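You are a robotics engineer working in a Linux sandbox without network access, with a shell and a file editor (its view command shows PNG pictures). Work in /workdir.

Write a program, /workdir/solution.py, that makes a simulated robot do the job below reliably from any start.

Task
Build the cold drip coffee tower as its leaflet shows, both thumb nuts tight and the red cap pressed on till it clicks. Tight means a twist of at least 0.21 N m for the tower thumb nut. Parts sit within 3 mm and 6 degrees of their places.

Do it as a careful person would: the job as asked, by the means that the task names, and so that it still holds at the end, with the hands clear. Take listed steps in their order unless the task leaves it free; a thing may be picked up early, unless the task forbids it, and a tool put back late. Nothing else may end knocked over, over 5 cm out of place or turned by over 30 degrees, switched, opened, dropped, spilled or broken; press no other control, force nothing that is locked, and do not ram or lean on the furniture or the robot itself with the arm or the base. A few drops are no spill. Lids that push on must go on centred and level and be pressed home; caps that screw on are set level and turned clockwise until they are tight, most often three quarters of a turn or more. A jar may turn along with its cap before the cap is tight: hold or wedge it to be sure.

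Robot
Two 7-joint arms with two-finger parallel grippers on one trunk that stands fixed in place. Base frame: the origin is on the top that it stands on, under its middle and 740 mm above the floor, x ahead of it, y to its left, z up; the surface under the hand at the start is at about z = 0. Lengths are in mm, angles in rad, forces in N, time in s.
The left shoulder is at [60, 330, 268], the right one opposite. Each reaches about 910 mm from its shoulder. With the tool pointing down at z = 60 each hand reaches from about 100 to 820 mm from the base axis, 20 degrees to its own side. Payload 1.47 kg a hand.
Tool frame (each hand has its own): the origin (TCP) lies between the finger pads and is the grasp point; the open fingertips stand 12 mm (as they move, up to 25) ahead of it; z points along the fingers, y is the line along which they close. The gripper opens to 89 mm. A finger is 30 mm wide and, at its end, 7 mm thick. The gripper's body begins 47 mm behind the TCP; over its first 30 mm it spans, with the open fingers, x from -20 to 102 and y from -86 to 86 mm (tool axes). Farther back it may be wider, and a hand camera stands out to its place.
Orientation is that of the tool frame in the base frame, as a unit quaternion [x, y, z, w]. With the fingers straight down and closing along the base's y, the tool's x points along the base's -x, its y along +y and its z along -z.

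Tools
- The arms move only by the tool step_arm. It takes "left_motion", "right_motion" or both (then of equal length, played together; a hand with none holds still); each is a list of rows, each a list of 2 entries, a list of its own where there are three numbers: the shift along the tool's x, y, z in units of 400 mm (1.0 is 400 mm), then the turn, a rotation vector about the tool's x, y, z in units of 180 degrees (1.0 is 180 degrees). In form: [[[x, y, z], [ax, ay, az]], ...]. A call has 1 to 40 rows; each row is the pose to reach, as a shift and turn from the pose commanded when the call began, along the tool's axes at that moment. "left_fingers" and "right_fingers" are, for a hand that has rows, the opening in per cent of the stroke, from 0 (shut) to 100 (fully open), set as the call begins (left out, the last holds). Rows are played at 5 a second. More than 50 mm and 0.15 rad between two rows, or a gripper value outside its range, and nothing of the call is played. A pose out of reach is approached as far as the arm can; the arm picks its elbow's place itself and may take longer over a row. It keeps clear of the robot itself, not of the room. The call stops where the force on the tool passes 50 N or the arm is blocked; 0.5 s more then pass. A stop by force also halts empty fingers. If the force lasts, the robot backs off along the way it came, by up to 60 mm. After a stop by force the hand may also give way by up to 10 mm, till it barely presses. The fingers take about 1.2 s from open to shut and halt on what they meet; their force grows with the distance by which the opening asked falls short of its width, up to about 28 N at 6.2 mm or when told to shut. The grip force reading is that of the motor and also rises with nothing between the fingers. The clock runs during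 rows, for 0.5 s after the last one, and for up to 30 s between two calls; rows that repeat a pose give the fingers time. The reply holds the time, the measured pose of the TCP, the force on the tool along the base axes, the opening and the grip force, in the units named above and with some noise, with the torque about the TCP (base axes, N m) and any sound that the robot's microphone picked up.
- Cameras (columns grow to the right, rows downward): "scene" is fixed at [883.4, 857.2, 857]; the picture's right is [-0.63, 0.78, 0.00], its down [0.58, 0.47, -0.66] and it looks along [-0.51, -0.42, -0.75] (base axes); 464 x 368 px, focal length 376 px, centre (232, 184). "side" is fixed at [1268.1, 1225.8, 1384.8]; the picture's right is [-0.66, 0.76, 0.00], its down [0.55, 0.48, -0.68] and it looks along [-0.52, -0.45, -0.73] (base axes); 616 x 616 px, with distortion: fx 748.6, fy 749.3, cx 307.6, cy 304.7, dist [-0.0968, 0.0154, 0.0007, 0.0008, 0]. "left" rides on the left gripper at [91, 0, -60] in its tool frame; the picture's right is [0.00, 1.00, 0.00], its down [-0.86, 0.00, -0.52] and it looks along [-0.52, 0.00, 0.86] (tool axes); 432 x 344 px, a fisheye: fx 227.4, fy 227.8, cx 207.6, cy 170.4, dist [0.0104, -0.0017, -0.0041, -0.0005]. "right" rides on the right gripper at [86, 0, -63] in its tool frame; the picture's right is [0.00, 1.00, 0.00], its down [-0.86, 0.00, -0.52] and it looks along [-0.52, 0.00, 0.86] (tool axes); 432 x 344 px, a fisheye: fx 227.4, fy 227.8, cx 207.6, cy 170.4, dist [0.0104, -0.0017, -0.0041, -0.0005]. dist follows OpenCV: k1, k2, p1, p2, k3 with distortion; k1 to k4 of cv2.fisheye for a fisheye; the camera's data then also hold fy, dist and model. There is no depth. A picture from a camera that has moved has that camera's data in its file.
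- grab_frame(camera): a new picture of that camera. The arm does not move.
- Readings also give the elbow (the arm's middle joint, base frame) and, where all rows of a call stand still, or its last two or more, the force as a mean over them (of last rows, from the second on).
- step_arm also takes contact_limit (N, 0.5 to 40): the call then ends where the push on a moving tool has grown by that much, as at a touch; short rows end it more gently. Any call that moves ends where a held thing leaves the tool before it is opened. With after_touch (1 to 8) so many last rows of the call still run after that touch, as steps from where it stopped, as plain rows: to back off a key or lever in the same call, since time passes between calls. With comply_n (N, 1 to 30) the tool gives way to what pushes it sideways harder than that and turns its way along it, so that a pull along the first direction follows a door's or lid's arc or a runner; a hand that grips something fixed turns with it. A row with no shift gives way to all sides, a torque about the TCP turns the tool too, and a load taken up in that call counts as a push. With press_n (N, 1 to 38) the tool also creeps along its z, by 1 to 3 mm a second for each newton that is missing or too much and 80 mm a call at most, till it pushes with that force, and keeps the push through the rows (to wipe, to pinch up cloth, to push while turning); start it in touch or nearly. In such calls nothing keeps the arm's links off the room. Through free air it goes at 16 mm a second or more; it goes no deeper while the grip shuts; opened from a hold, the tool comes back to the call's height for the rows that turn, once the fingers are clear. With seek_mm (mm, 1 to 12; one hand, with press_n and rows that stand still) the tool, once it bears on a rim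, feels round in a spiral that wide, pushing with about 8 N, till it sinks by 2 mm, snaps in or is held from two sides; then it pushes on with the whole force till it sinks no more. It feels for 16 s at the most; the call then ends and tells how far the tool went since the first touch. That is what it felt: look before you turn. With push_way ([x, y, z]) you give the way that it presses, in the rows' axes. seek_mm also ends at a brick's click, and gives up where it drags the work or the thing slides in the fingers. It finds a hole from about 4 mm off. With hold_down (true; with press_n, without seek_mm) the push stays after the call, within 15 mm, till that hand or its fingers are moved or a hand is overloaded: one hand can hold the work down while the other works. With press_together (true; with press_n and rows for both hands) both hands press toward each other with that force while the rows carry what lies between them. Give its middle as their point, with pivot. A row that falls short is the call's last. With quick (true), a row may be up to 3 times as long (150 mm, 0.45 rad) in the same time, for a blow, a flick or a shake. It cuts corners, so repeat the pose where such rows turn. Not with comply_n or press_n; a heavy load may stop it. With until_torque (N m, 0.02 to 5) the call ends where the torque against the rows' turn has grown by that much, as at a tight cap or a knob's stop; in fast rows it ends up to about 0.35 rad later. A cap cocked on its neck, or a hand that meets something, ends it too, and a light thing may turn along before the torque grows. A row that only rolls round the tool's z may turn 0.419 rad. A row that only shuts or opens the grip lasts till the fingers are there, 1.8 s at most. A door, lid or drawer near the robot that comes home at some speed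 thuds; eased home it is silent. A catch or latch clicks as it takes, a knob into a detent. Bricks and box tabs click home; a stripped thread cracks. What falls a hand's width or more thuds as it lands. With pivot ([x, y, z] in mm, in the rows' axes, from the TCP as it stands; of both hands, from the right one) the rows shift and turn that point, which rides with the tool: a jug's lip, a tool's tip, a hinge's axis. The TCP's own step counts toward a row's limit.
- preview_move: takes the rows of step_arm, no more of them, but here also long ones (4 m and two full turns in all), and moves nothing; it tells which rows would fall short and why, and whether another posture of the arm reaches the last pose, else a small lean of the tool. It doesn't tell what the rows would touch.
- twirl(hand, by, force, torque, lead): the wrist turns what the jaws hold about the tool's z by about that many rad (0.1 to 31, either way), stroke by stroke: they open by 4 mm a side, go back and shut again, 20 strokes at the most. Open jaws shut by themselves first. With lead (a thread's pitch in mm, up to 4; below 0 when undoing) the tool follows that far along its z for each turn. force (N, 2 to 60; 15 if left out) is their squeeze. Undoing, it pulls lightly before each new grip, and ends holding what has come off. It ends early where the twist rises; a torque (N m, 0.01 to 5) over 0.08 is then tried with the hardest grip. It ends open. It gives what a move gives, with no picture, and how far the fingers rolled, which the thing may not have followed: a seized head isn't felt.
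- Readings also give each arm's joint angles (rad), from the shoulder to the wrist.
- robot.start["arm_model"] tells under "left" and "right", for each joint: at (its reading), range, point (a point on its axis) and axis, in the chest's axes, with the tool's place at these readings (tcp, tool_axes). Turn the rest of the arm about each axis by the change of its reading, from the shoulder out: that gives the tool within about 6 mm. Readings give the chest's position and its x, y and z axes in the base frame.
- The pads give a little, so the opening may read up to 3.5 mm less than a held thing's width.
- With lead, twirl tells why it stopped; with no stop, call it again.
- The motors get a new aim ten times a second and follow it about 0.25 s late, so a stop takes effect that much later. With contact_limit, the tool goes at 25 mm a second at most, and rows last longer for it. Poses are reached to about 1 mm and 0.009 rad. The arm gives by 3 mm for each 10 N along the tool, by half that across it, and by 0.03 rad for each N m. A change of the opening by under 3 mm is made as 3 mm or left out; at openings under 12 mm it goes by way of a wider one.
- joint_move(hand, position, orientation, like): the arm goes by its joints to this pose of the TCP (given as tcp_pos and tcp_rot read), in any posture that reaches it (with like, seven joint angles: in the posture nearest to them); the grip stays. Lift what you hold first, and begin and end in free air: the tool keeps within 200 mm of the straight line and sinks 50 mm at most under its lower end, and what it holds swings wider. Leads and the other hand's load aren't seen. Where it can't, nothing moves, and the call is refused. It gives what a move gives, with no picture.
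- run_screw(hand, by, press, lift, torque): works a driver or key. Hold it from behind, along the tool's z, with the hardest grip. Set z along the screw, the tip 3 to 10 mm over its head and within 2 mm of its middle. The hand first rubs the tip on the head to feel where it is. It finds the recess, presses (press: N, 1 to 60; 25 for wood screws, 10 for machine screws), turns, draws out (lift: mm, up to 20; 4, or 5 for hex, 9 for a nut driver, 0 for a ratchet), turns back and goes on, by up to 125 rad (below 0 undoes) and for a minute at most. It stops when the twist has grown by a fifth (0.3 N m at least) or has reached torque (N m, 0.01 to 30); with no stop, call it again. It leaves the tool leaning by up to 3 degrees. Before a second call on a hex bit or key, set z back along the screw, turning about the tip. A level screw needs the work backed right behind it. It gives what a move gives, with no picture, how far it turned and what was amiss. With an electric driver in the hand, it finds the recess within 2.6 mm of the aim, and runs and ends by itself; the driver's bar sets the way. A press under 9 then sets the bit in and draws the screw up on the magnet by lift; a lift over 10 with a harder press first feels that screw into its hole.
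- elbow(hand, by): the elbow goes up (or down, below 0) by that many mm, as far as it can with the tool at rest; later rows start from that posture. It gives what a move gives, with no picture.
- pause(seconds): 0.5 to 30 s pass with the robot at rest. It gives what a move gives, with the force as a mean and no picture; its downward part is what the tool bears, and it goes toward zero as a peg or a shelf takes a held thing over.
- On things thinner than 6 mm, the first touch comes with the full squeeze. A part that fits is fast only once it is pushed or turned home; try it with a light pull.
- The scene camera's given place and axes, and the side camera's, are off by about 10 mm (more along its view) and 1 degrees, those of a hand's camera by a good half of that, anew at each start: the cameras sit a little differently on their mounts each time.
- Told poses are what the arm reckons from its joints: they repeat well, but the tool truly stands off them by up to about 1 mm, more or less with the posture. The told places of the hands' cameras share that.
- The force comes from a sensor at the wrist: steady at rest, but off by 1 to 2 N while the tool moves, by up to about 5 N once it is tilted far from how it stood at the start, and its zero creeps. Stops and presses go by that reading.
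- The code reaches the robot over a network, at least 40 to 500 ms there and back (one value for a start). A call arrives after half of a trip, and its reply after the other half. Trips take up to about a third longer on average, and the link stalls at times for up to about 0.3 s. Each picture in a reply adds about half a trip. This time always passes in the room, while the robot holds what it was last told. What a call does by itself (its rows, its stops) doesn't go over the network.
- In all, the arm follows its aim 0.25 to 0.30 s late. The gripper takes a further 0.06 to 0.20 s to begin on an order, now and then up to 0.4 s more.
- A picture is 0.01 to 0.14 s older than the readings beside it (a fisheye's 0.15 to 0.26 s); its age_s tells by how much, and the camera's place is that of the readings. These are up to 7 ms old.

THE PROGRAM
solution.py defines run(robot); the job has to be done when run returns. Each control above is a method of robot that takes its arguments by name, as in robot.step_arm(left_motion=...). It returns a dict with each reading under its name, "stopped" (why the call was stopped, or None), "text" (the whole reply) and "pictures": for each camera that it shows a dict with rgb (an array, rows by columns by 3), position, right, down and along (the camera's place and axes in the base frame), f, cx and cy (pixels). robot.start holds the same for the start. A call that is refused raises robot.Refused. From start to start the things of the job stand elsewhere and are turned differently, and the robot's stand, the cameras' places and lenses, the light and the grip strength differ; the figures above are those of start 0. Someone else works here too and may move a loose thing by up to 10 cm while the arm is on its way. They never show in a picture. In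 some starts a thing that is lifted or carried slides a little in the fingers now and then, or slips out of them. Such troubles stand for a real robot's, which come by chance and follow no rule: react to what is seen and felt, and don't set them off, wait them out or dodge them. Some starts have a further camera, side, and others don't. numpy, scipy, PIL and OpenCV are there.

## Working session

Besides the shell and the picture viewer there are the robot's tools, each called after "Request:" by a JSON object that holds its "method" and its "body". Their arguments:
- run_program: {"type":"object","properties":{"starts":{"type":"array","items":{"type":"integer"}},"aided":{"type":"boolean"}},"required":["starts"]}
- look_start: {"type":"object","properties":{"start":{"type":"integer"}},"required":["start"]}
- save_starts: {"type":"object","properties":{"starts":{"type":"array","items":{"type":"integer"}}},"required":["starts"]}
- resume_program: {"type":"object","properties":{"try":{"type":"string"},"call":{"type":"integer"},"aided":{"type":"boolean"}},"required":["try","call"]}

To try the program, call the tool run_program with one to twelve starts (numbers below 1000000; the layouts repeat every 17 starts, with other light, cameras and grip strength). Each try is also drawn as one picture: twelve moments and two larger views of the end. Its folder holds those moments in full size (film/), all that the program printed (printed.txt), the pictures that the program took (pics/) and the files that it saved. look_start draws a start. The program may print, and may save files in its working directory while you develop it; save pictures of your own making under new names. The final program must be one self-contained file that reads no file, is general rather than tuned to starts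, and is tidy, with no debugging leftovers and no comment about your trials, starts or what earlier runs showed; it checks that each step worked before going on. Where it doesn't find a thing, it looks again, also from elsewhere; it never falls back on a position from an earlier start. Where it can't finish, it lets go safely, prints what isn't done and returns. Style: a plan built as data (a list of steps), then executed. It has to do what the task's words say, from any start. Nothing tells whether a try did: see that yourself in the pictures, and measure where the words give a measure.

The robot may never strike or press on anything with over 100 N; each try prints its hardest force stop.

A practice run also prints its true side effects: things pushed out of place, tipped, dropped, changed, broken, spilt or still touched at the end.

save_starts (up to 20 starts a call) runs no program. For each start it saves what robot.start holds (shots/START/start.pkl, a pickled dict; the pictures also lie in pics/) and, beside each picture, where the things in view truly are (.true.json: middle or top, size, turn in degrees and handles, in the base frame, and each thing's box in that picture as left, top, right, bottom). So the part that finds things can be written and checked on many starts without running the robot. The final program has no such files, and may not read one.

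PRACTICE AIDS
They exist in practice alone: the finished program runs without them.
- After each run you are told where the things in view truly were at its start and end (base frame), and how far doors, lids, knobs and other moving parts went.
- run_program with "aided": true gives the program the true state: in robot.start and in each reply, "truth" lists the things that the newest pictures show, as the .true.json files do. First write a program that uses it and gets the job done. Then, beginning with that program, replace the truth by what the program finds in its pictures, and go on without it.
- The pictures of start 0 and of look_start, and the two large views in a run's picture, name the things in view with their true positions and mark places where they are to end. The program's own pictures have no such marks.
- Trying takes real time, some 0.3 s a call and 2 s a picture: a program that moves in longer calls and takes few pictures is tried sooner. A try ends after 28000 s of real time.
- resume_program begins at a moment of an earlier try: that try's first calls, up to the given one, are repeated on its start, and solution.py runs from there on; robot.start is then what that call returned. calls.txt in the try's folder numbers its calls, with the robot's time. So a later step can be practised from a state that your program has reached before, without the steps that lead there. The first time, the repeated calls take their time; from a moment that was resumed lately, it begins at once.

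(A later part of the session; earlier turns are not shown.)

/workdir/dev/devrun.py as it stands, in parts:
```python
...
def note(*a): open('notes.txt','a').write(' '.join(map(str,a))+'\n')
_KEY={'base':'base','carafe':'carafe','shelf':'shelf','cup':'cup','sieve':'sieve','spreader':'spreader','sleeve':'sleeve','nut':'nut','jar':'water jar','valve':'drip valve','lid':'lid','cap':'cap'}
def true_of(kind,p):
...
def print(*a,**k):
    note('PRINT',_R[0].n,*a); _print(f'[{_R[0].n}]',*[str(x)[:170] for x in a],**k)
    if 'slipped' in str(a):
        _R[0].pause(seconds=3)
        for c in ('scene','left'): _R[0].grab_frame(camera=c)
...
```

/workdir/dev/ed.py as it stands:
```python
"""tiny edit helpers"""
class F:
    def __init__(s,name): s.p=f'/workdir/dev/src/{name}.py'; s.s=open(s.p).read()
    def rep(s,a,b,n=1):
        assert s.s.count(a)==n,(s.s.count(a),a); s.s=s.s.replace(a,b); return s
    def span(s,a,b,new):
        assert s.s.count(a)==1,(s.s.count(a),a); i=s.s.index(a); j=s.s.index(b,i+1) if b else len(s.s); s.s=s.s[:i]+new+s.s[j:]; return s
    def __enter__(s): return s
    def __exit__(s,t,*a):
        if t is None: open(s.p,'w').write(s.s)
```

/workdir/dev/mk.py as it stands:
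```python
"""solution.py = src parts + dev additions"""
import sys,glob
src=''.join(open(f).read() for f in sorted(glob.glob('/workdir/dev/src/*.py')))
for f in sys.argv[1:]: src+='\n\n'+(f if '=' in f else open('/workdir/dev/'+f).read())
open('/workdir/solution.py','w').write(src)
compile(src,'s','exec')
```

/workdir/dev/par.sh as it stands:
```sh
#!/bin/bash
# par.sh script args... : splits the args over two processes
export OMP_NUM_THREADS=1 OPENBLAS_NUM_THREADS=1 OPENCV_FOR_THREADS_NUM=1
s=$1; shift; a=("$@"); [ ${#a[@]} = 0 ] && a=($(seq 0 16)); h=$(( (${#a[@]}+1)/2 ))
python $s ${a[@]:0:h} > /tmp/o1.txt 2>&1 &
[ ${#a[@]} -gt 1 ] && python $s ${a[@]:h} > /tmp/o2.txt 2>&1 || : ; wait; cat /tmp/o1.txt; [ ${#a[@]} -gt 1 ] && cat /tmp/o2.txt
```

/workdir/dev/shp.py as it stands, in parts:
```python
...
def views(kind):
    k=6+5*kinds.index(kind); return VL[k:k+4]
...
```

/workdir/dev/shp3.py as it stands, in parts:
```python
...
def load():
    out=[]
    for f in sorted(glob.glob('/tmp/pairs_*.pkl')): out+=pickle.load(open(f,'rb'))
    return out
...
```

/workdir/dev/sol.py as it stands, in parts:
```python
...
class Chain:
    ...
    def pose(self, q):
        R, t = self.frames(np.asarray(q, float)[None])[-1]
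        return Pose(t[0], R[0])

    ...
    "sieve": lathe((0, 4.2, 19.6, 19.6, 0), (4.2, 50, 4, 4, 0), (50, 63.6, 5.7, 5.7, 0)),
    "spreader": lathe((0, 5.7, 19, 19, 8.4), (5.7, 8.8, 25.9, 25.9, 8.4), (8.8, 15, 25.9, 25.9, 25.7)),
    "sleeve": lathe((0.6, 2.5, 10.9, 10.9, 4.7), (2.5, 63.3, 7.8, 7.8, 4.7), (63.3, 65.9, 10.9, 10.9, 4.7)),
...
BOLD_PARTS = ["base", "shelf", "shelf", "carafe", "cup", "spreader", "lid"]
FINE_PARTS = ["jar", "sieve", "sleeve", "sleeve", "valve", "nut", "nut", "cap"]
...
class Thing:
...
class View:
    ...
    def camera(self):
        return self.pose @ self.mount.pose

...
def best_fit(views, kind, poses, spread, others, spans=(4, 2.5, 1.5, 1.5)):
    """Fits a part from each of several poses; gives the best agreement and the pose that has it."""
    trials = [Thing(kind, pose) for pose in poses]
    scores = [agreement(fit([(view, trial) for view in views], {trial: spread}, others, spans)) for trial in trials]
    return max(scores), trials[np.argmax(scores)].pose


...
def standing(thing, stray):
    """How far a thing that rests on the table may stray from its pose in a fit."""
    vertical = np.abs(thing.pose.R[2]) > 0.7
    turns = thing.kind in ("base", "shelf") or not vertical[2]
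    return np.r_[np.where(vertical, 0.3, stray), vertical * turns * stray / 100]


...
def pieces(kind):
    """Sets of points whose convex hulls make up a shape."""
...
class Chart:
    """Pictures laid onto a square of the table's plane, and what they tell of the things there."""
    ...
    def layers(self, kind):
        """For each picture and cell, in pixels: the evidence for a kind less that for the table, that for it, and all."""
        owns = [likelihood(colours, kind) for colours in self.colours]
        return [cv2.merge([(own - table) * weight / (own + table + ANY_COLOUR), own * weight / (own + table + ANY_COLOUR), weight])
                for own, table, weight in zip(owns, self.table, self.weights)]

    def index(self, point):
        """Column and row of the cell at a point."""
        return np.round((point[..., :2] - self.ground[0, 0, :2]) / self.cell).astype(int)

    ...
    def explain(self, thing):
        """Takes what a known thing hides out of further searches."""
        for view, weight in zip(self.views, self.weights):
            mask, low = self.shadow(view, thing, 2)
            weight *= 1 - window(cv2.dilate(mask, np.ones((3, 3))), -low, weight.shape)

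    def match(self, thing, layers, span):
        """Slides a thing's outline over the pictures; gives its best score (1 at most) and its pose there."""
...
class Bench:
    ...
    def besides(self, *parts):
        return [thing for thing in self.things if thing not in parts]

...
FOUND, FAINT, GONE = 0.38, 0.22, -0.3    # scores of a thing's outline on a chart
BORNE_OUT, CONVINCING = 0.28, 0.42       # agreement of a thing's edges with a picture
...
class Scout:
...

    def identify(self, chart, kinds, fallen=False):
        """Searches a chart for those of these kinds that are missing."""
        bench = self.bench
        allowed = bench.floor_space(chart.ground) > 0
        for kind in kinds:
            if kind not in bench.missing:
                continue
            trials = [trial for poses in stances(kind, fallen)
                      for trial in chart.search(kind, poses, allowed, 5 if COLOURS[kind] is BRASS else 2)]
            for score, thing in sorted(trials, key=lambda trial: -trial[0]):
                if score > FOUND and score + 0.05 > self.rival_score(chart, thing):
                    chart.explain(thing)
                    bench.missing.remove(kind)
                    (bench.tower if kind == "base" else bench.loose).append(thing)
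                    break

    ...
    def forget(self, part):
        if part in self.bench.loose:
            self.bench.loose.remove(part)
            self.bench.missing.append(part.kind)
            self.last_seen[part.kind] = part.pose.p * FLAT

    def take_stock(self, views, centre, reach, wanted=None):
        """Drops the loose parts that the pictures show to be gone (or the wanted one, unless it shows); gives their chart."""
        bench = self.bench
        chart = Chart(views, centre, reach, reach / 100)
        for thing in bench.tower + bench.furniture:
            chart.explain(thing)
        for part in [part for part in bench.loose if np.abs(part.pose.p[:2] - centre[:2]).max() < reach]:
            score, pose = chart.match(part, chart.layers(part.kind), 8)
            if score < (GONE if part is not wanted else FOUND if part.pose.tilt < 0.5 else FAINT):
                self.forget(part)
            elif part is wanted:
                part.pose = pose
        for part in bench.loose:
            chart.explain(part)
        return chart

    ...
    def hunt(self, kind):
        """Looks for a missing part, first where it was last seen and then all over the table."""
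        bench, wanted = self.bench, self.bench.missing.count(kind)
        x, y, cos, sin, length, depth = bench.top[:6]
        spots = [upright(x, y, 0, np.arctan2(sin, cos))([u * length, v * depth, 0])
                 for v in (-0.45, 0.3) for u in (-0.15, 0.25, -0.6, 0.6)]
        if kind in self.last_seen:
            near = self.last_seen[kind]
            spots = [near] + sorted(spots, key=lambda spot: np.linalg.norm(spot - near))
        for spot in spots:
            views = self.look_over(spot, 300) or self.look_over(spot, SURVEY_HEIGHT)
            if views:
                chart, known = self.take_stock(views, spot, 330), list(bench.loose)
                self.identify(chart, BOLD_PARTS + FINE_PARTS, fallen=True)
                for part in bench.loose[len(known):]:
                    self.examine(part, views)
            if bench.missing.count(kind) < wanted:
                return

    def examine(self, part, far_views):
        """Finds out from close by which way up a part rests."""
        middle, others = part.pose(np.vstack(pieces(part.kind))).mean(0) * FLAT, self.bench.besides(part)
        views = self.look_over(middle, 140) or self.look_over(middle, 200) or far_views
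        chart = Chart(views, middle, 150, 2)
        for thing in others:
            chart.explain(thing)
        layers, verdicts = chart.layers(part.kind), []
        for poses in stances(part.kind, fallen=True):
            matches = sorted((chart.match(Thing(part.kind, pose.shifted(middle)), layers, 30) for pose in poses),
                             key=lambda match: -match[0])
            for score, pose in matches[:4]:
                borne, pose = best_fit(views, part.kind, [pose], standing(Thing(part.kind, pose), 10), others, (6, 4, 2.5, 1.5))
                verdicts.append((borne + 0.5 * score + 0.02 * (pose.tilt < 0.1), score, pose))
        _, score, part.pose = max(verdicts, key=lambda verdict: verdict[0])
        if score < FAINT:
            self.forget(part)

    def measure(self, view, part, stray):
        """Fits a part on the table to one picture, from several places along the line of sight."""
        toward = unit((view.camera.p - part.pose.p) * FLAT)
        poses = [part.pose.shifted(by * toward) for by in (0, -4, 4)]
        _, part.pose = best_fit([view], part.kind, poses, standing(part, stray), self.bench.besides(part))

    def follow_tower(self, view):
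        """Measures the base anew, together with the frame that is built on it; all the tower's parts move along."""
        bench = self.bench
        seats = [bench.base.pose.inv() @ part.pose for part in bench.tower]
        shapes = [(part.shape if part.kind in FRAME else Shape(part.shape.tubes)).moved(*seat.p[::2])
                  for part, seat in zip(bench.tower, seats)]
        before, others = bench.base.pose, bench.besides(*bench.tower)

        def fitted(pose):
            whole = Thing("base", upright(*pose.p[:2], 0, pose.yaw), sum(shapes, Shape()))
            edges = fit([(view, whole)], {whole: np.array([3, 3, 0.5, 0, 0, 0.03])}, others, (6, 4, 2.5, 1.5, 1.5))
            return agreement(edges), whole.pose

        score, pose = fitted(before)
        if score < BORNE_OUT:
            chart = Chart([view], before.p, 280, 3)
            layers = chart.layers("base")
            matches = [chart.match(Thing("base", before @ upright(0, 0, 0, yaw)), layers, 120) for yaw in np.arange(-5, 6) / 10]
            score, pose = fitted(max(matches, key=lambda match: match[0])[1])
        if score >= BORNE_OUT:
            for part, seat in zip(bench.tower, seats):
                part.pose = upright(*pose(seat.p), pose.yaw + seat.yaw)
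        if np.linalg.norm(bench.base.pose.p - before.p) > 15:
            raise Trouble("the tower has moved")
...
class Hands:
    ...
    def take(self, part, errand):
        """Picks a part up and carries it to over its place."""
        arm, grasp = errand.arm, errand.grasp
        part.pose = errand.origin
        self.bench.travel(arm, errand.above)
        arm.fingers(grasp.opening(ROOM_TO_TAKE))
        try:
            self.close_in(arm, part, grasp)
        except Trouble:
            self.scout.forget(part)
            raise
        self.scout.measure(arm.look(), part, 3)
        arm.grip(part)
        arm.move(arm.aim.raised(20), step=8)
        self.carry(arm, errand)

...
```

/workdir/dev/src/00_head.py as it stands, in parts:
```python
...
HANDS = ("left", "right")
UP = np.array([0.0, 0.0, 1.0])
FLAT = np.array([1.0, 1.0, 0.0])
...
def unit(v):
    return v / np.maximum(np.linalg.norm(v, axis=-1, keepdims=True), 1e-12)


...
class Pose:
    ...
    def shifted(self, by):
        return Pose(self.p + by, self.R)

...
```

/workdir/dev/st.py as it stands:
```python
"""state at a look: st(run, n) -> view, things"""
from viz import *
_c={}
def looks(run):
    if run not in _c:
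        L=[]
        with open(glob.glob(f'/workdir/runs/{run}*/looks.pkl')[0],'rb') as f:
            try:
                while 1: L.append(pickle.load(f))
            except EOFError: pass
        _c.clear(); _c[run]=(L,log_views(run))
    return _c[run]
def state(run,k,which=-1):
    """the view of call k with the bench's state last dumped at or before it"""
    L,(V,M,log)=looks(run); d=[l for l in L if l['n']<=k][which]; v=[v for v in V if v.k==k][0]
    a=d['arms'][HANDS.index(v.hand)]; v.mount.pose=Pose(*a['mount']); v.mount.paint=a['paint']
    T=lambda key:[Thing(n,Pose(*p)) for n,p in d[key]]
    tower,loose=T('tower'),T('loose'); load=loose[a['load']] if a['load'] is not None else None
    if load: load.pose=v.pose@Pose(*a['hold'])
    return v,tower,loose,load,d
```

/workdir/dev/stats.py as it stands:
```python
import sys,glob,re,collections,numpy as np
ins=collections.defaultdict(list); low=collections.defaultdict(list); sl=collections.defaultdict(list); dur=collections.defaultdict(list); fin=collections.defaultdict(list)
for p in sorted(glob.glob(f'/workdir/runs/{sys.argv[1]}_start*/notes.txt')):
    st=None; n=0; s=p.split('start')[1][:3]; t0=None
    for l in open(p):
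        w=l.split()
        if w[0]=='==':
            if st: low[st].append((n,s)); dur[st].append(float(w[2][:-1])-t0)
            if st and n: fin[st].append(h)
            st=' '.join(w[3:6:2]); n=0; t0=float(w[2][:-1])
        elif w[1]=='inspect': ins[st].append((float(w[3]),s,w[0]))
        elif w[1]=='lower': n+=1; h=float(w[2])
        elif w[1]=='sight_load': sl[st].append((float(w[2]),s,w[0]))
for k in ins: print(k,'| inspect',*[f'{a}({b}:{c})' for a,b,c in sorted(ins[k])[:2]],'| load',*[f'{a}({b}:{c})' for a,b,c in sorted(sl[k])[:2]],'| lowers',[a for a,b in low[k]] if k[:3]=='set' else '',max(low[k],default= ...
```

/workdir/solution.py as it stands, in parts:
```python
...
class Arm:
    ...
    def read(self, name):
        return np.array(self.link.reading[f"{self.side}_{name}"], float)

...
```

View /workdir/v/a.png

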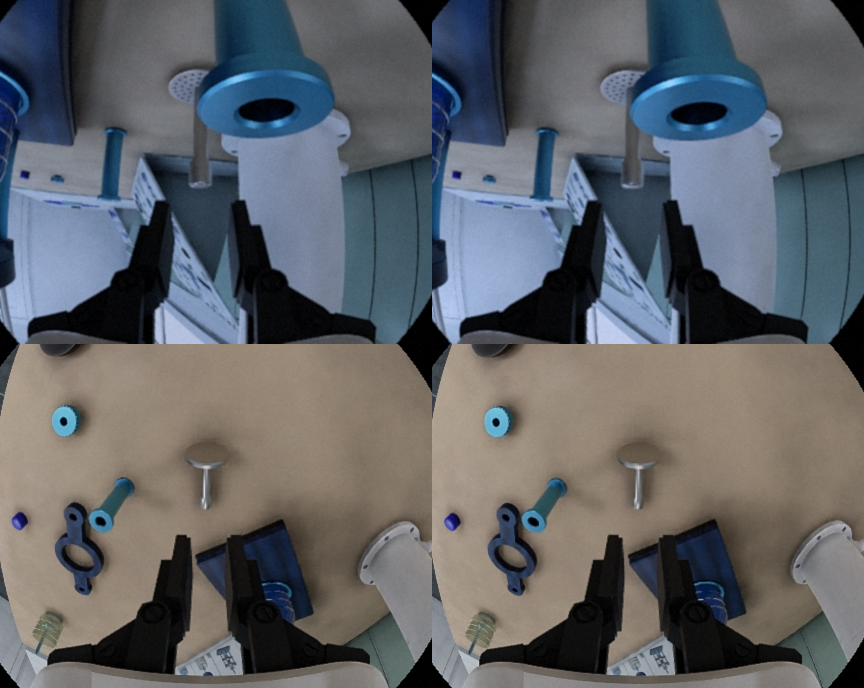

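```bash
cd /workdir/dev && cat > conf.py <<'E'
"""edge agreement and chart score at every confirm"""
from st import *
import os
np.set_printoptions(precision=1,suppress=True,linewidth=200)
KEY={'carafe':'carafe','shelf':'shelf','cup':'cup','sieve':'sieve','spreader':'spreader','sleeve':'sleeve','nut':'nut','jar':'water jar','valve':'drip valve','lid':'lid','cap':'cap'}
rows=[]
for run in sys.argv[1:]:
    L,(V,M,log)=looks(run); kind=None
    for d in L:
        if d['tag']=='step': kind=d['step'].split()[2]
        if d['tag']!='confirm': continue
        v=[v for v in V if v.k>d['n']][0]; a=d['arms'][HANDS.index(v.hand)]; v.mount.pose=Pose(*a['mount']); v.mount.paint=a['paint']
        T=lambda key:[Thing(n,Pose(*p)) for n,p in d[key]]
        tower,loose=T('tower'),T('loose'); part=min([t for t in loose if t.kind==kind],key=lambda t:np.linalg.norm((t.pose.p-v.pose.p)[:2])); others=[t for t in tower+loose if t is not part]
        ch=Chart([v],part.pose.p,200,2)
        for t in tower: ch.explain(t)
        cs,_=ch.match(part,ch.layers(kind),8)
        toward=unit((v.camera.p-part.pose.p)*FLAT); sc,pose=best_fit([v],kind,[part.pose.shifted(by*toward) for by in (0,-4,4)],standing(part,10),others)
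        tr=[t for t in log[v.k][2].get('truth',[]) if t['name'].endswith(KEY[kind])]; mid=pose(np.vstack(pieces(kind))); mid=(mid.min(0)+mid.max(0))/2
        err=min([np.linalg.norm(np.array(t['centre'][:2])-mid[:2]) for t in tr],default=999)
        ghost=Thing(kind,part.pose.shifted(unit(np.cross(UP,toward))*45)); gs,_=best_fit([v],kind,[ghost.pose.shifted(by*toward) for by in (0,-4,4)],standing(ghost,10),others)
        rows.append((run[4:],v.k,kind,round(part.pose.tilt,1),round(float(cs),2),round(float(sc),2),round(err,1),round(float(gs),2)))
pickle.dump(rows,open(f'/tmp/conf_{sys.argv[1]}.pkl','wb'))
E
rm -f /tmp/conf_*; time ./par.sh conf.py $(ls ../runs | grep -E '^0(29|30)_' | grep -v 190) && python - <<'E'
import pickle,glob,numpy as np
R=sum((pickle.load(open(f,'rb')) for f in glob.glob('/tmp/conf_*.pkl')),[])
print(len(R)); 
for k in dict.fromkeys(r[2] for r in R):
    G=np.array([r[4:] for r in R if r[2]==k and r[6]<6]); print(k,len(G),'chart',np.percentile(G[:,0],[0,5,50]),'edges',np.percentile(G[:,1],[0,5,50]),'err',G[:,2].max(),'ghost',np.sort(G[:,3])[-3:])
for r in R:
    if r[6]>=6 or r[4]<.42: print(*r)
E
```

```text
566
carafe 47 chart [0.7   0.823 0.92 ] edges [0.46  0.503 0.61 ] err 2.6 ghost [0.12 0.13 0.14]
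shelf 83 chart [0.73 0.79 0.86] edges [0.54 0.59 0.68] err 2.1 ghost [0.08 0.08 0.09]
cup 52 chart [0.27   0.8165 0.895 ] edges [0.43   0.5165 0.68  ] err 1.4 ghost [0.12 0.13 0.15]
sieve 56 chart [0.1    0.1375 0.845 ] edges [0.32 0.41 0.48] err 2.3 ghost [0.1 0.1 0.1]
spreader 35 chart [0.59  0.668 0.89 ] edges [0.47  0.524 0.6  ] err 1.0 ghost [0.06 0.06 0.08]
sleeve 80 chart [0.68 0.76 0.86] edges [0.53 0.6  0.68] err 1.8 ghost [0.1  0.11 0.12]
nut 66 chart [0.58   0.7075 0.87  ] edges [0.55   0.5725 0.685 ] err 2.5 ghost [0.09 0.1  0.11]
jar 32 chart [0.82   0.8355 0.87  ] edges [0.22   0.2565 0.36  ] err 1.4 ghost [0.07 0.08 0.09]
valve 34 chart [0.89   0.9065 0.92  ] edges [0.54   0.5865 0.645 ] err 1.4 ghost [0.09 0.09 0.1 ]
lid 32 chart [0.85 0.88 0.93] edges [0.59  0.69  0.765] err 1.8 ghost [0.05 0.06 0.07]
cap 32 chart [0.8    0.8275 0.88  ] edges [0.66   0.6755 0.77  ] err 1.2 ghost [0.04 0.04 0.09]
start187 37 carafe 0.0 -0.9 0.04 76.1 0.02
start188 44 carafe 0.0 -1.0 0.02 68.5 0.04
start191 44 carafe 0.0 -1.02 0.07 58.1 0.06
start191 269 cup 1.4 0.27 0.43 0.6 0.09
start192 74 shelf 0.0 -0.77 0.05 98.9 0.01
start192 238 sleeve 0.0 -0.59 0.08 40.8 0.02
start206 117 sieve 0.0 0.1 0.42 1.4 0.09
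start206 139 sieve 0.0 0.13 0.44 1.4 0.1
start206 162 sieve 0.0 0.16 0.45 2.3 0.1
start206 185 sieve 0.0 0.16 0.42 2.0 0.1
start206 207 sieve 0.0 0.17 0.46 2.2 0.09
start206 230 sieve 0.0 0.13 0.41 2.1 0.09
start206 253 sieve 0.0 0.14 0.45 2.2 0.1
start206 276 sieve 0.0 0.15 0.43 2.2 0.1
start206 300 sieve 0.0 0.17 0.43 2.3 0.09
start206 324 sieve 0.0 0.19 0.41 2.0 0.09
start207 181 sieve 1.8 -0.02 0.33 8.5 0.02
start207 218 sieve 1.8 -0.03 0.31 8.3 0.03
start207 255 sieve 1.8 -0.01 0.34 8.8 0.03
start207 292 sieve 1.8 -0.0 0.29 8.9 0.03
start207 329 sieve 1.8 -0.03 0.33 8.6 0.02
start207 366 sieve 1.8 -0.04 0.34 8.8 0.02
start207 403 sieve 1.8 -0.05 0.33 8.9 0.02
start207 440 sieve 1.8 -0.02 0.33 9.0 0.02
start207 477 sieve 1.8 -0.01 0.32 8.8 0.02
start211 140 spreader 0.0 -1.0 0.01 84.3 0.01
start217 321 nut 0.0 -0.99 0.02 82.4 0.02
start219 305 nut 0.0 -0.99 0.02 61.9 0.02
real	1m58.346s
user	3m39.140s
sys	0m13.351s
```

```bash
cd /workdir/dev && python - <<'E'
from ed import F
with F('60_scout') as f:
    f.rep('''    def identify(self, chart, kinds, fallen=False):''','''    def identify(self, chart, kinds, fallen=False, least=FOUND):''')
    f.rep("if score > FOUND and score + 0.05","if score > least and score + 0.05")
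    f.rep('''            if score < (GONE if part is not wanted else FOUND if part.pose.tilt < 0.5 else FAINT):
                self.forget(part)
            elif part is wanted:
                part.pose = pose
''','''            if part is wanted and score > (FOUND if part.pose.tilt < 0.5 else FAINT):
                part.pose = pose
            elif (part is wanted or score < GONE) and self.refit(views, part, 10)[0] < BORNE_OUT:
                self.forget(part)
''')
    f.rep('''"""Looks for a missing part, first where it was last seen and then all over the table."""''','''"""Looks for a missing part where it was last seen and all over the table, and then again for faint signs of it."""''')
    f.rep("        for spot in spots:\n","        for least, spot in itertools.product((FOUND, FAINT), spots):\n")
    f.rep("self.identify(chart, BOLD_PARTS + FINE_PARTS, fallen=True)","self.identify(chart, BOLD_PARTS + FINE_PARTS, True, least)")
    f.rep('''verdicts.append((borne + 0.5 * score + 0.02 * (pose.tilt < 0.1), score, pose))
        _, score, part.pose = max(verdicts, key=lambda verdict: verdict[0])
        if score < FAINT:
''','''verdicts.append((borne + 0.5 * score + 0.02 * (pose.tilt < 0.1), score > FOUND or borne > BORNE_OUT, pose))
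        _, real, part.pose = max(verdicts, key=lambda verdict: verdict[0])
        if not real:
''')
    f.span("    def measure(self, view, part, stray):","    def follow_tower",'''    def refit(self, views, part, stray):
        """Fits a part on the table to pictures, from several places along the line of sight; gives agreement and pose."""
        toward = unit((views[0].camera.p - part.pose.p) * FLAT)
        poses = [part.pose.shifted(by * toward) for by in (0, -4, 4)]
        return best_fit(views, part.kind, poses, standing(part, stray), self.bench.besides(part))

    def measure(self, view, part, stray):
        _, part.pose = self.refit([view], part, stray)

''')
with F('70_build') as f:
    f.rep('''        except Trouble:
            self.scout.forget(part)
            raise
''','''        except Trouble:
            self.scout.forget(part)
            arm.shunned.append(arm.q)
            raise
''')
E
python lg.py 030_start213 503 530 | cut -c1-190; grep -A8 "PRINT 509" ../runs/030_start213/notes.txt; python stats.py 030; python slips.py 030
```

```text
503 pic left
504 992s step_ l 6x [-0.2  0.2 79.2] | [469.1, 549.3, 130.2] F [0.1, -0.5, -0.5] o 25.6   
505 pic left
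506 995s step_ l 10x [-0.2  0.4 45.8] contact_limit=8.0 | [468.7, 548.6, 84.2] F [0.2, -0.4, -0.1] o 25.6   
507 998s step_ l 4x [0. 0. 0.] fingers=0.0 | [468.5, 548.8, 84.3] F [0.1, -0.3, -0.3] o 8.0   
508 pic left
509 1000s step_ l 3x [ -0.  -0. -20.] | [469.1, 549.6, 105.4] F [0.1, 0.1, -1.0] o 4.8   
510 1002s step_ l 7x [  -0.   -0. -105.] | [468.5, 549.5, 209.3] F [0.0, -0.6, -0.6] o 4.8   
511 1003s pause l  seconds=0.5 | [468.5, 549.5, 209.5] F [0.3, -0.6, -0.8] o 4.8   
512 pic left
513 1006s step_ l 2x [ -0.  -0. -25.] | [468.8, 549.2, 235.3] F [0.2, -0.6, -0.9] o 4.8   
514 1011s step_ l 19x [-168.6 -100.6  109.7] | [299.6, 650.5, 125.4] F [-0.1, -0.6, -0.8] o 4.8   
515 1012s pause l  seconds=0.5 | [299.9, 650.3, 125.7] F [0.0, -0.4, -0.9] o 4.8   
516 pic left
517 1017s step_ l 16x [-0.2  0.4 23. ] contact_limit=4.0 | [300.1, 649.7, 105.1] F [0.5, -0.3, -0.3] o 4.8 stopped in row 16 (left hand): CONTACT  
518 1019s step_ l 3x [0. 0. 0.] fingers=15.5 | [300.1, 649.7, 105.1] F [0.3, -0.5, -0.1] o 14.1   
519 1021s step_ l 5x [  0.1  -0.2 -25. ] | [299.9, 649.6, 130.7] F [0.2, -0.5, -0.3] o 14.1   
520 1023s step_ l 1x [  0.   -0.1 -10. ] | [299.8, 649.7, 139.8] F [0.1, -0.4, -0.5] o 14.1   
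521 1024s joint l like [-2.57, 0.26, 1.67, 2.33, -0.36, 0.9, 0.23] got [-2.567, 0.258, 1.674, 2.327, -0.353, 0.904, 0.216] | [308.8, 666.5, 138.7] F [0.3, -0.4, -0.2] o 14.1   
522 1025s joint l like [-2.32, 0.11, 1.42, 2.24, -0.22, 0.93, 0.22] got [-2.243, 0.08, 1.333, 2.243, -0.173, 0.927, 0.19] | [314.6, 685.5, 151.2] F [0.0, -0.1, -0.1] o 14.1   
523 1027s joint l like [-1.97, -0.08, 1.03, 2.28, -0.02, 0.99, 0.23] got [-1.888, -0.072, 0.953, 2.283, -0.023, 0.986, 0.23] | [295.6, 667.3, 158.4] F [0.2, -0.2, -0.2] o 14.1   
524 1028s joint l like [-1.61, -0.27, 0.65, 2.32, 0.18, 1.05, 0.23] got [-1.553, -0.253, 0.59, 2.314, 0.161, 1.047, 0.251] | [300.0, 649.6, 209.8] F [0.2, -0.7, -0.4] o 14.1   
525 1030s step_ l 3x [0. 0. 0.] fingers=29.1 | [300.1, 649.7, 209.8] F [0.1, -0.6, -0.1] o 26.0   
526 pic left
527 1033s step_ l 6x [ 0.9  0.8 79.2] | [301.4, 650.1, 130.7] F [0.1, -0.4, -0.2] o 26.0   
528 pic left
529 1036s step_ l 10x [-0.3 -0.1 45.8] contact_limit=8.0 | [301.0, 649.7, 84.8] F [-0.1, -0.2, -0.2] o 26.0   
530 1039s step_ l 4x [0. 0. 0.] fingers=0.0 | [301.0, 649.8, 84.9] F [-0.3, -0.2, -0.3] o 8.0   
PRINT 509 set the valve: the valve has slid in the fingers
   512 sight_load 0.65 hold [ -0.1   0.6 107. ] tilt 0.3 err [-1.6 -0.1 -1.5] true z 104.0 tilt 1
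   514 carry left [-2.7  0.3  1.8  2.4 -0.4  0.8  0.2]
   516 sight_load 0.58 hold [ -0.2   0.5 107. ] tilt 0.2 err [-0.9 -0.5 -1.3] true z 20.0 tilt 0
   526 confirm left err [ 1.   0.7 -0. ] true z 0.0 tilt 0
   528 confirm left err [ 0.9  0.4 -0. ] true z 0.0 tilt 0
   534 carry left [-1.2 -1.   0.4  2.3  0.4  1.8  0.6]
   536 sight_load 0.64 hold [-0.  -0.2 84.9] tilt 0.2 err [ 0.2 -0.6 -0.2] true z 264.0 tilt 0
   536 sight place-base [ 0.2 -0.2  0. ] base err [-0.5  1.3 -0.1] true z 0.0 tilt 0
set carafe | inspect 0.52(220:59) 0.53(216:56) | load 0.54(206:48) 0.55(206:50) | lowers [2, 1, 1, 1, 2, 1, 2, 2, 1, 1] (2, '219') | final (0.5, 1.4) | s 49.0
set shelf | inspect 0.49(216:112) 0.5(206:88) | load 0.62(228:319) 0.63(220:83) | lowers [1, 1, 1, 1, 1, 1, 1, 1, 1, 1, 1, 1, 1, 1, 1, 1, 1, 1] (1, '228') | final (0.1, 1.3) | s 52.5
set cup | inspect 0.67(206:110) 0.68(216:136) | load 0.34(228:140) 0.56(206:103) | lowers [1, 1, 1, 1, 1, 1, 1, 2, 1, 1] (2, '219') | final (0.2, 0.9) | s 49.5
set sieve | inspect 0.49(211:128) 0.49(216:174) | load 0.46(216:167) 0.46(220:143) | lowers [1, 1, 1, 1, 1, 1, 1, 1] (1, '228') | final (-0.2, 0.1) | s 50.5
set spreader | inspect 0.53(220:185) 0.57(216:198) | load 0.43(215:177) 0.43(216:193) | lowers [1, 1, 1, 1, 1, 1, 1, 1] (1, '228') | final (0.2, 1.2) | s 51.5
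set sleeve | inspect 0.48(219:195) 0.52(216:263) | load 0.58(219:215) 0.6(215:236) | lowers [1, 2, 5, 1, 1, 2, 2, 1, 1, 1, 1, 1, 1, 1, 1, 1] (5, '213') | final (-0.2, 0.5) | s 52.0
set nut | inspect 0.73(216:417) 0.73(219:360) | load 0.58(211:295) 0.58(216:410) | lowers [2, 5, 1, 2, 1, 1, 2, 1, 1, 1, 2, 1, 2, 1, 1, 2] (5, '211') | final (-0.9, 0.4) | s 52.0
tighten nut | inspect 0.67(219:420) 0.69(213:468) | load | lowers  (0, '228') | final  | s 135.5
set jar | inspect 0.45(220:501) 0.5(216:496) | load 0.49(220:494) 0.51(220:496) | lowers [1, 1, 1, 1, 1, 1, 1, 1] (1, '228') | final (0.4, 0.9) | s 50.5
set valve | inspect 0.55(215:518) 0.58(213:543) | load 0.57(216:515) 0.58(213:516) | lowers [1, 1, 1, 1, 1, 1, 1, 1] (1, '228') | final (-0.5, -0.0) | s 54.0
set lid | inspect 0.7(220:561) 0.73(219:611) | load 0.63(215:539) 0.63(220:554) | lowers [1, 1, 1, 1, 1, 1, 1, 1] (1, '228') | final (0.1, 0.5) | s 46.5
set cap | inspect 0.56(220:589) 0.66(215:575) | load 0.47(220:584) 0.5(211:542) | lowers [2, 1, 1, 1, 1, 1, 1, 3] (3, '228') | final (0.0, 0.6) | s 45.0
press cap | inspect 0.57(216:578) 0.62(215:580) | load | lowers   | final  | s 
030_start207 139 step_arm stemmed sieve gripped [190.6, -65.3, 77.7] open 11.9 | call from [191.0, -65.4, 97.5] +1.5s to [306.0, 106.4, 125.4] +5.8s open 0.0 [] -> [([317.0, 149.0, 13.0], 103), ([317.0, 149.0, 13.0], 103)]
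030_start219 239 step_arm tower shelf gripped [175.6, 17.2, 27.4] open 15.6 | call from [175.7, 17.6, 47.4] +2.0s to [206.5, 46.5, 74.7] +4.7s open 0.0 [] -> [([163.0, 24.0, 6.0], 0), ([291.0, 283.0, 112.0], 0)]
030_start228 96 step_arm white filter cup gripped [273.4, -89.5, 55.7] open 47.7 | call from [272.7, -90.7, 75.7] +2.7s to [311.8, -29.8, 143.1] +5.8s open 9.6 [] -> [([301.0, -97.0, 29.0], 78), ([301.0, -97.0, 29.0], 78)]
```

```bash
cd /workdir && ls && ls dev dev/src && wc -l dev/src/* && python dev/mk.py && wc -l solution.py && python -c "import ast;ast.parse(open('solution.py').read())"
```

```text
dev
pics
runs
shots
solution.py
start0
v
dev:
S.py
basefit.py
bias.py
bund.py
cal14.py
cal2.py
cal3.py
cam0.py
carve.py
carve2.py
col0.py
col1.py
colours.pkl
conf.py
dbg1.py
dbg2.py
dbg3.py
dbg_roll.py
dev_post.py
dev_roll.py
devrun.py
diag.py
ed.py
ends.py
ev1.py
exp1.py
f1.py
f2.py
fake.py
fake2.py
fake3.py
fing.py
fing2.py
inhand.py
jm.py
lay
lg.py
lib0.py
m14.pkl
m14b.pkl
m14c.pkl
mk.py
mont.py
moved.py
o1.txt
o2.txt
old
opens.py
ov.py
par.sh
paths.py
probe_build.py
probe_fall.py
probe_flip.py
probe_jm.py
probe_nut.py
probe_survey.py
rebuild.py
rec.py
refus.py
rp.py
series.py
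shp.py
shp2.py
shp3.py
shpfit.py
slides.py
slips.py
sol.py
src
st.py
stats.py
t1.py
t10.py
t11.py
t12.py
t13.py
t14.py
t15.py
t16.py
t17.py
t18.py
t19.py
t2.py
t20.py
t21.py
t3.py
t4.py
t5.py
t6.py
t7.py
t8.py
t9.py
truth.py
viz.py

dev/src:
00_head.py
10_kin.py
20_shapes.py
30_see.py
35_find.py
40_space.py
50_arm.py
55_bench.py
60_scout.py
70_build.py
80_plan.py
   127 dev/src/00_head.py
   164 dev/src/10_kin.py
   176 dev/src/20_shapes.py
   231 dev/src/30_see.py
   183 dev/src/35_find.py
   164 dev/src/40_space.py
   160 dev/src/50_arm.py
   224 dev/src/55_bench.py
   192 dev/src/60_scout.py
   409 dev/src/70_build.py
   207 dev/src/80_plan.py
  2237 total
2237 solution.py
```

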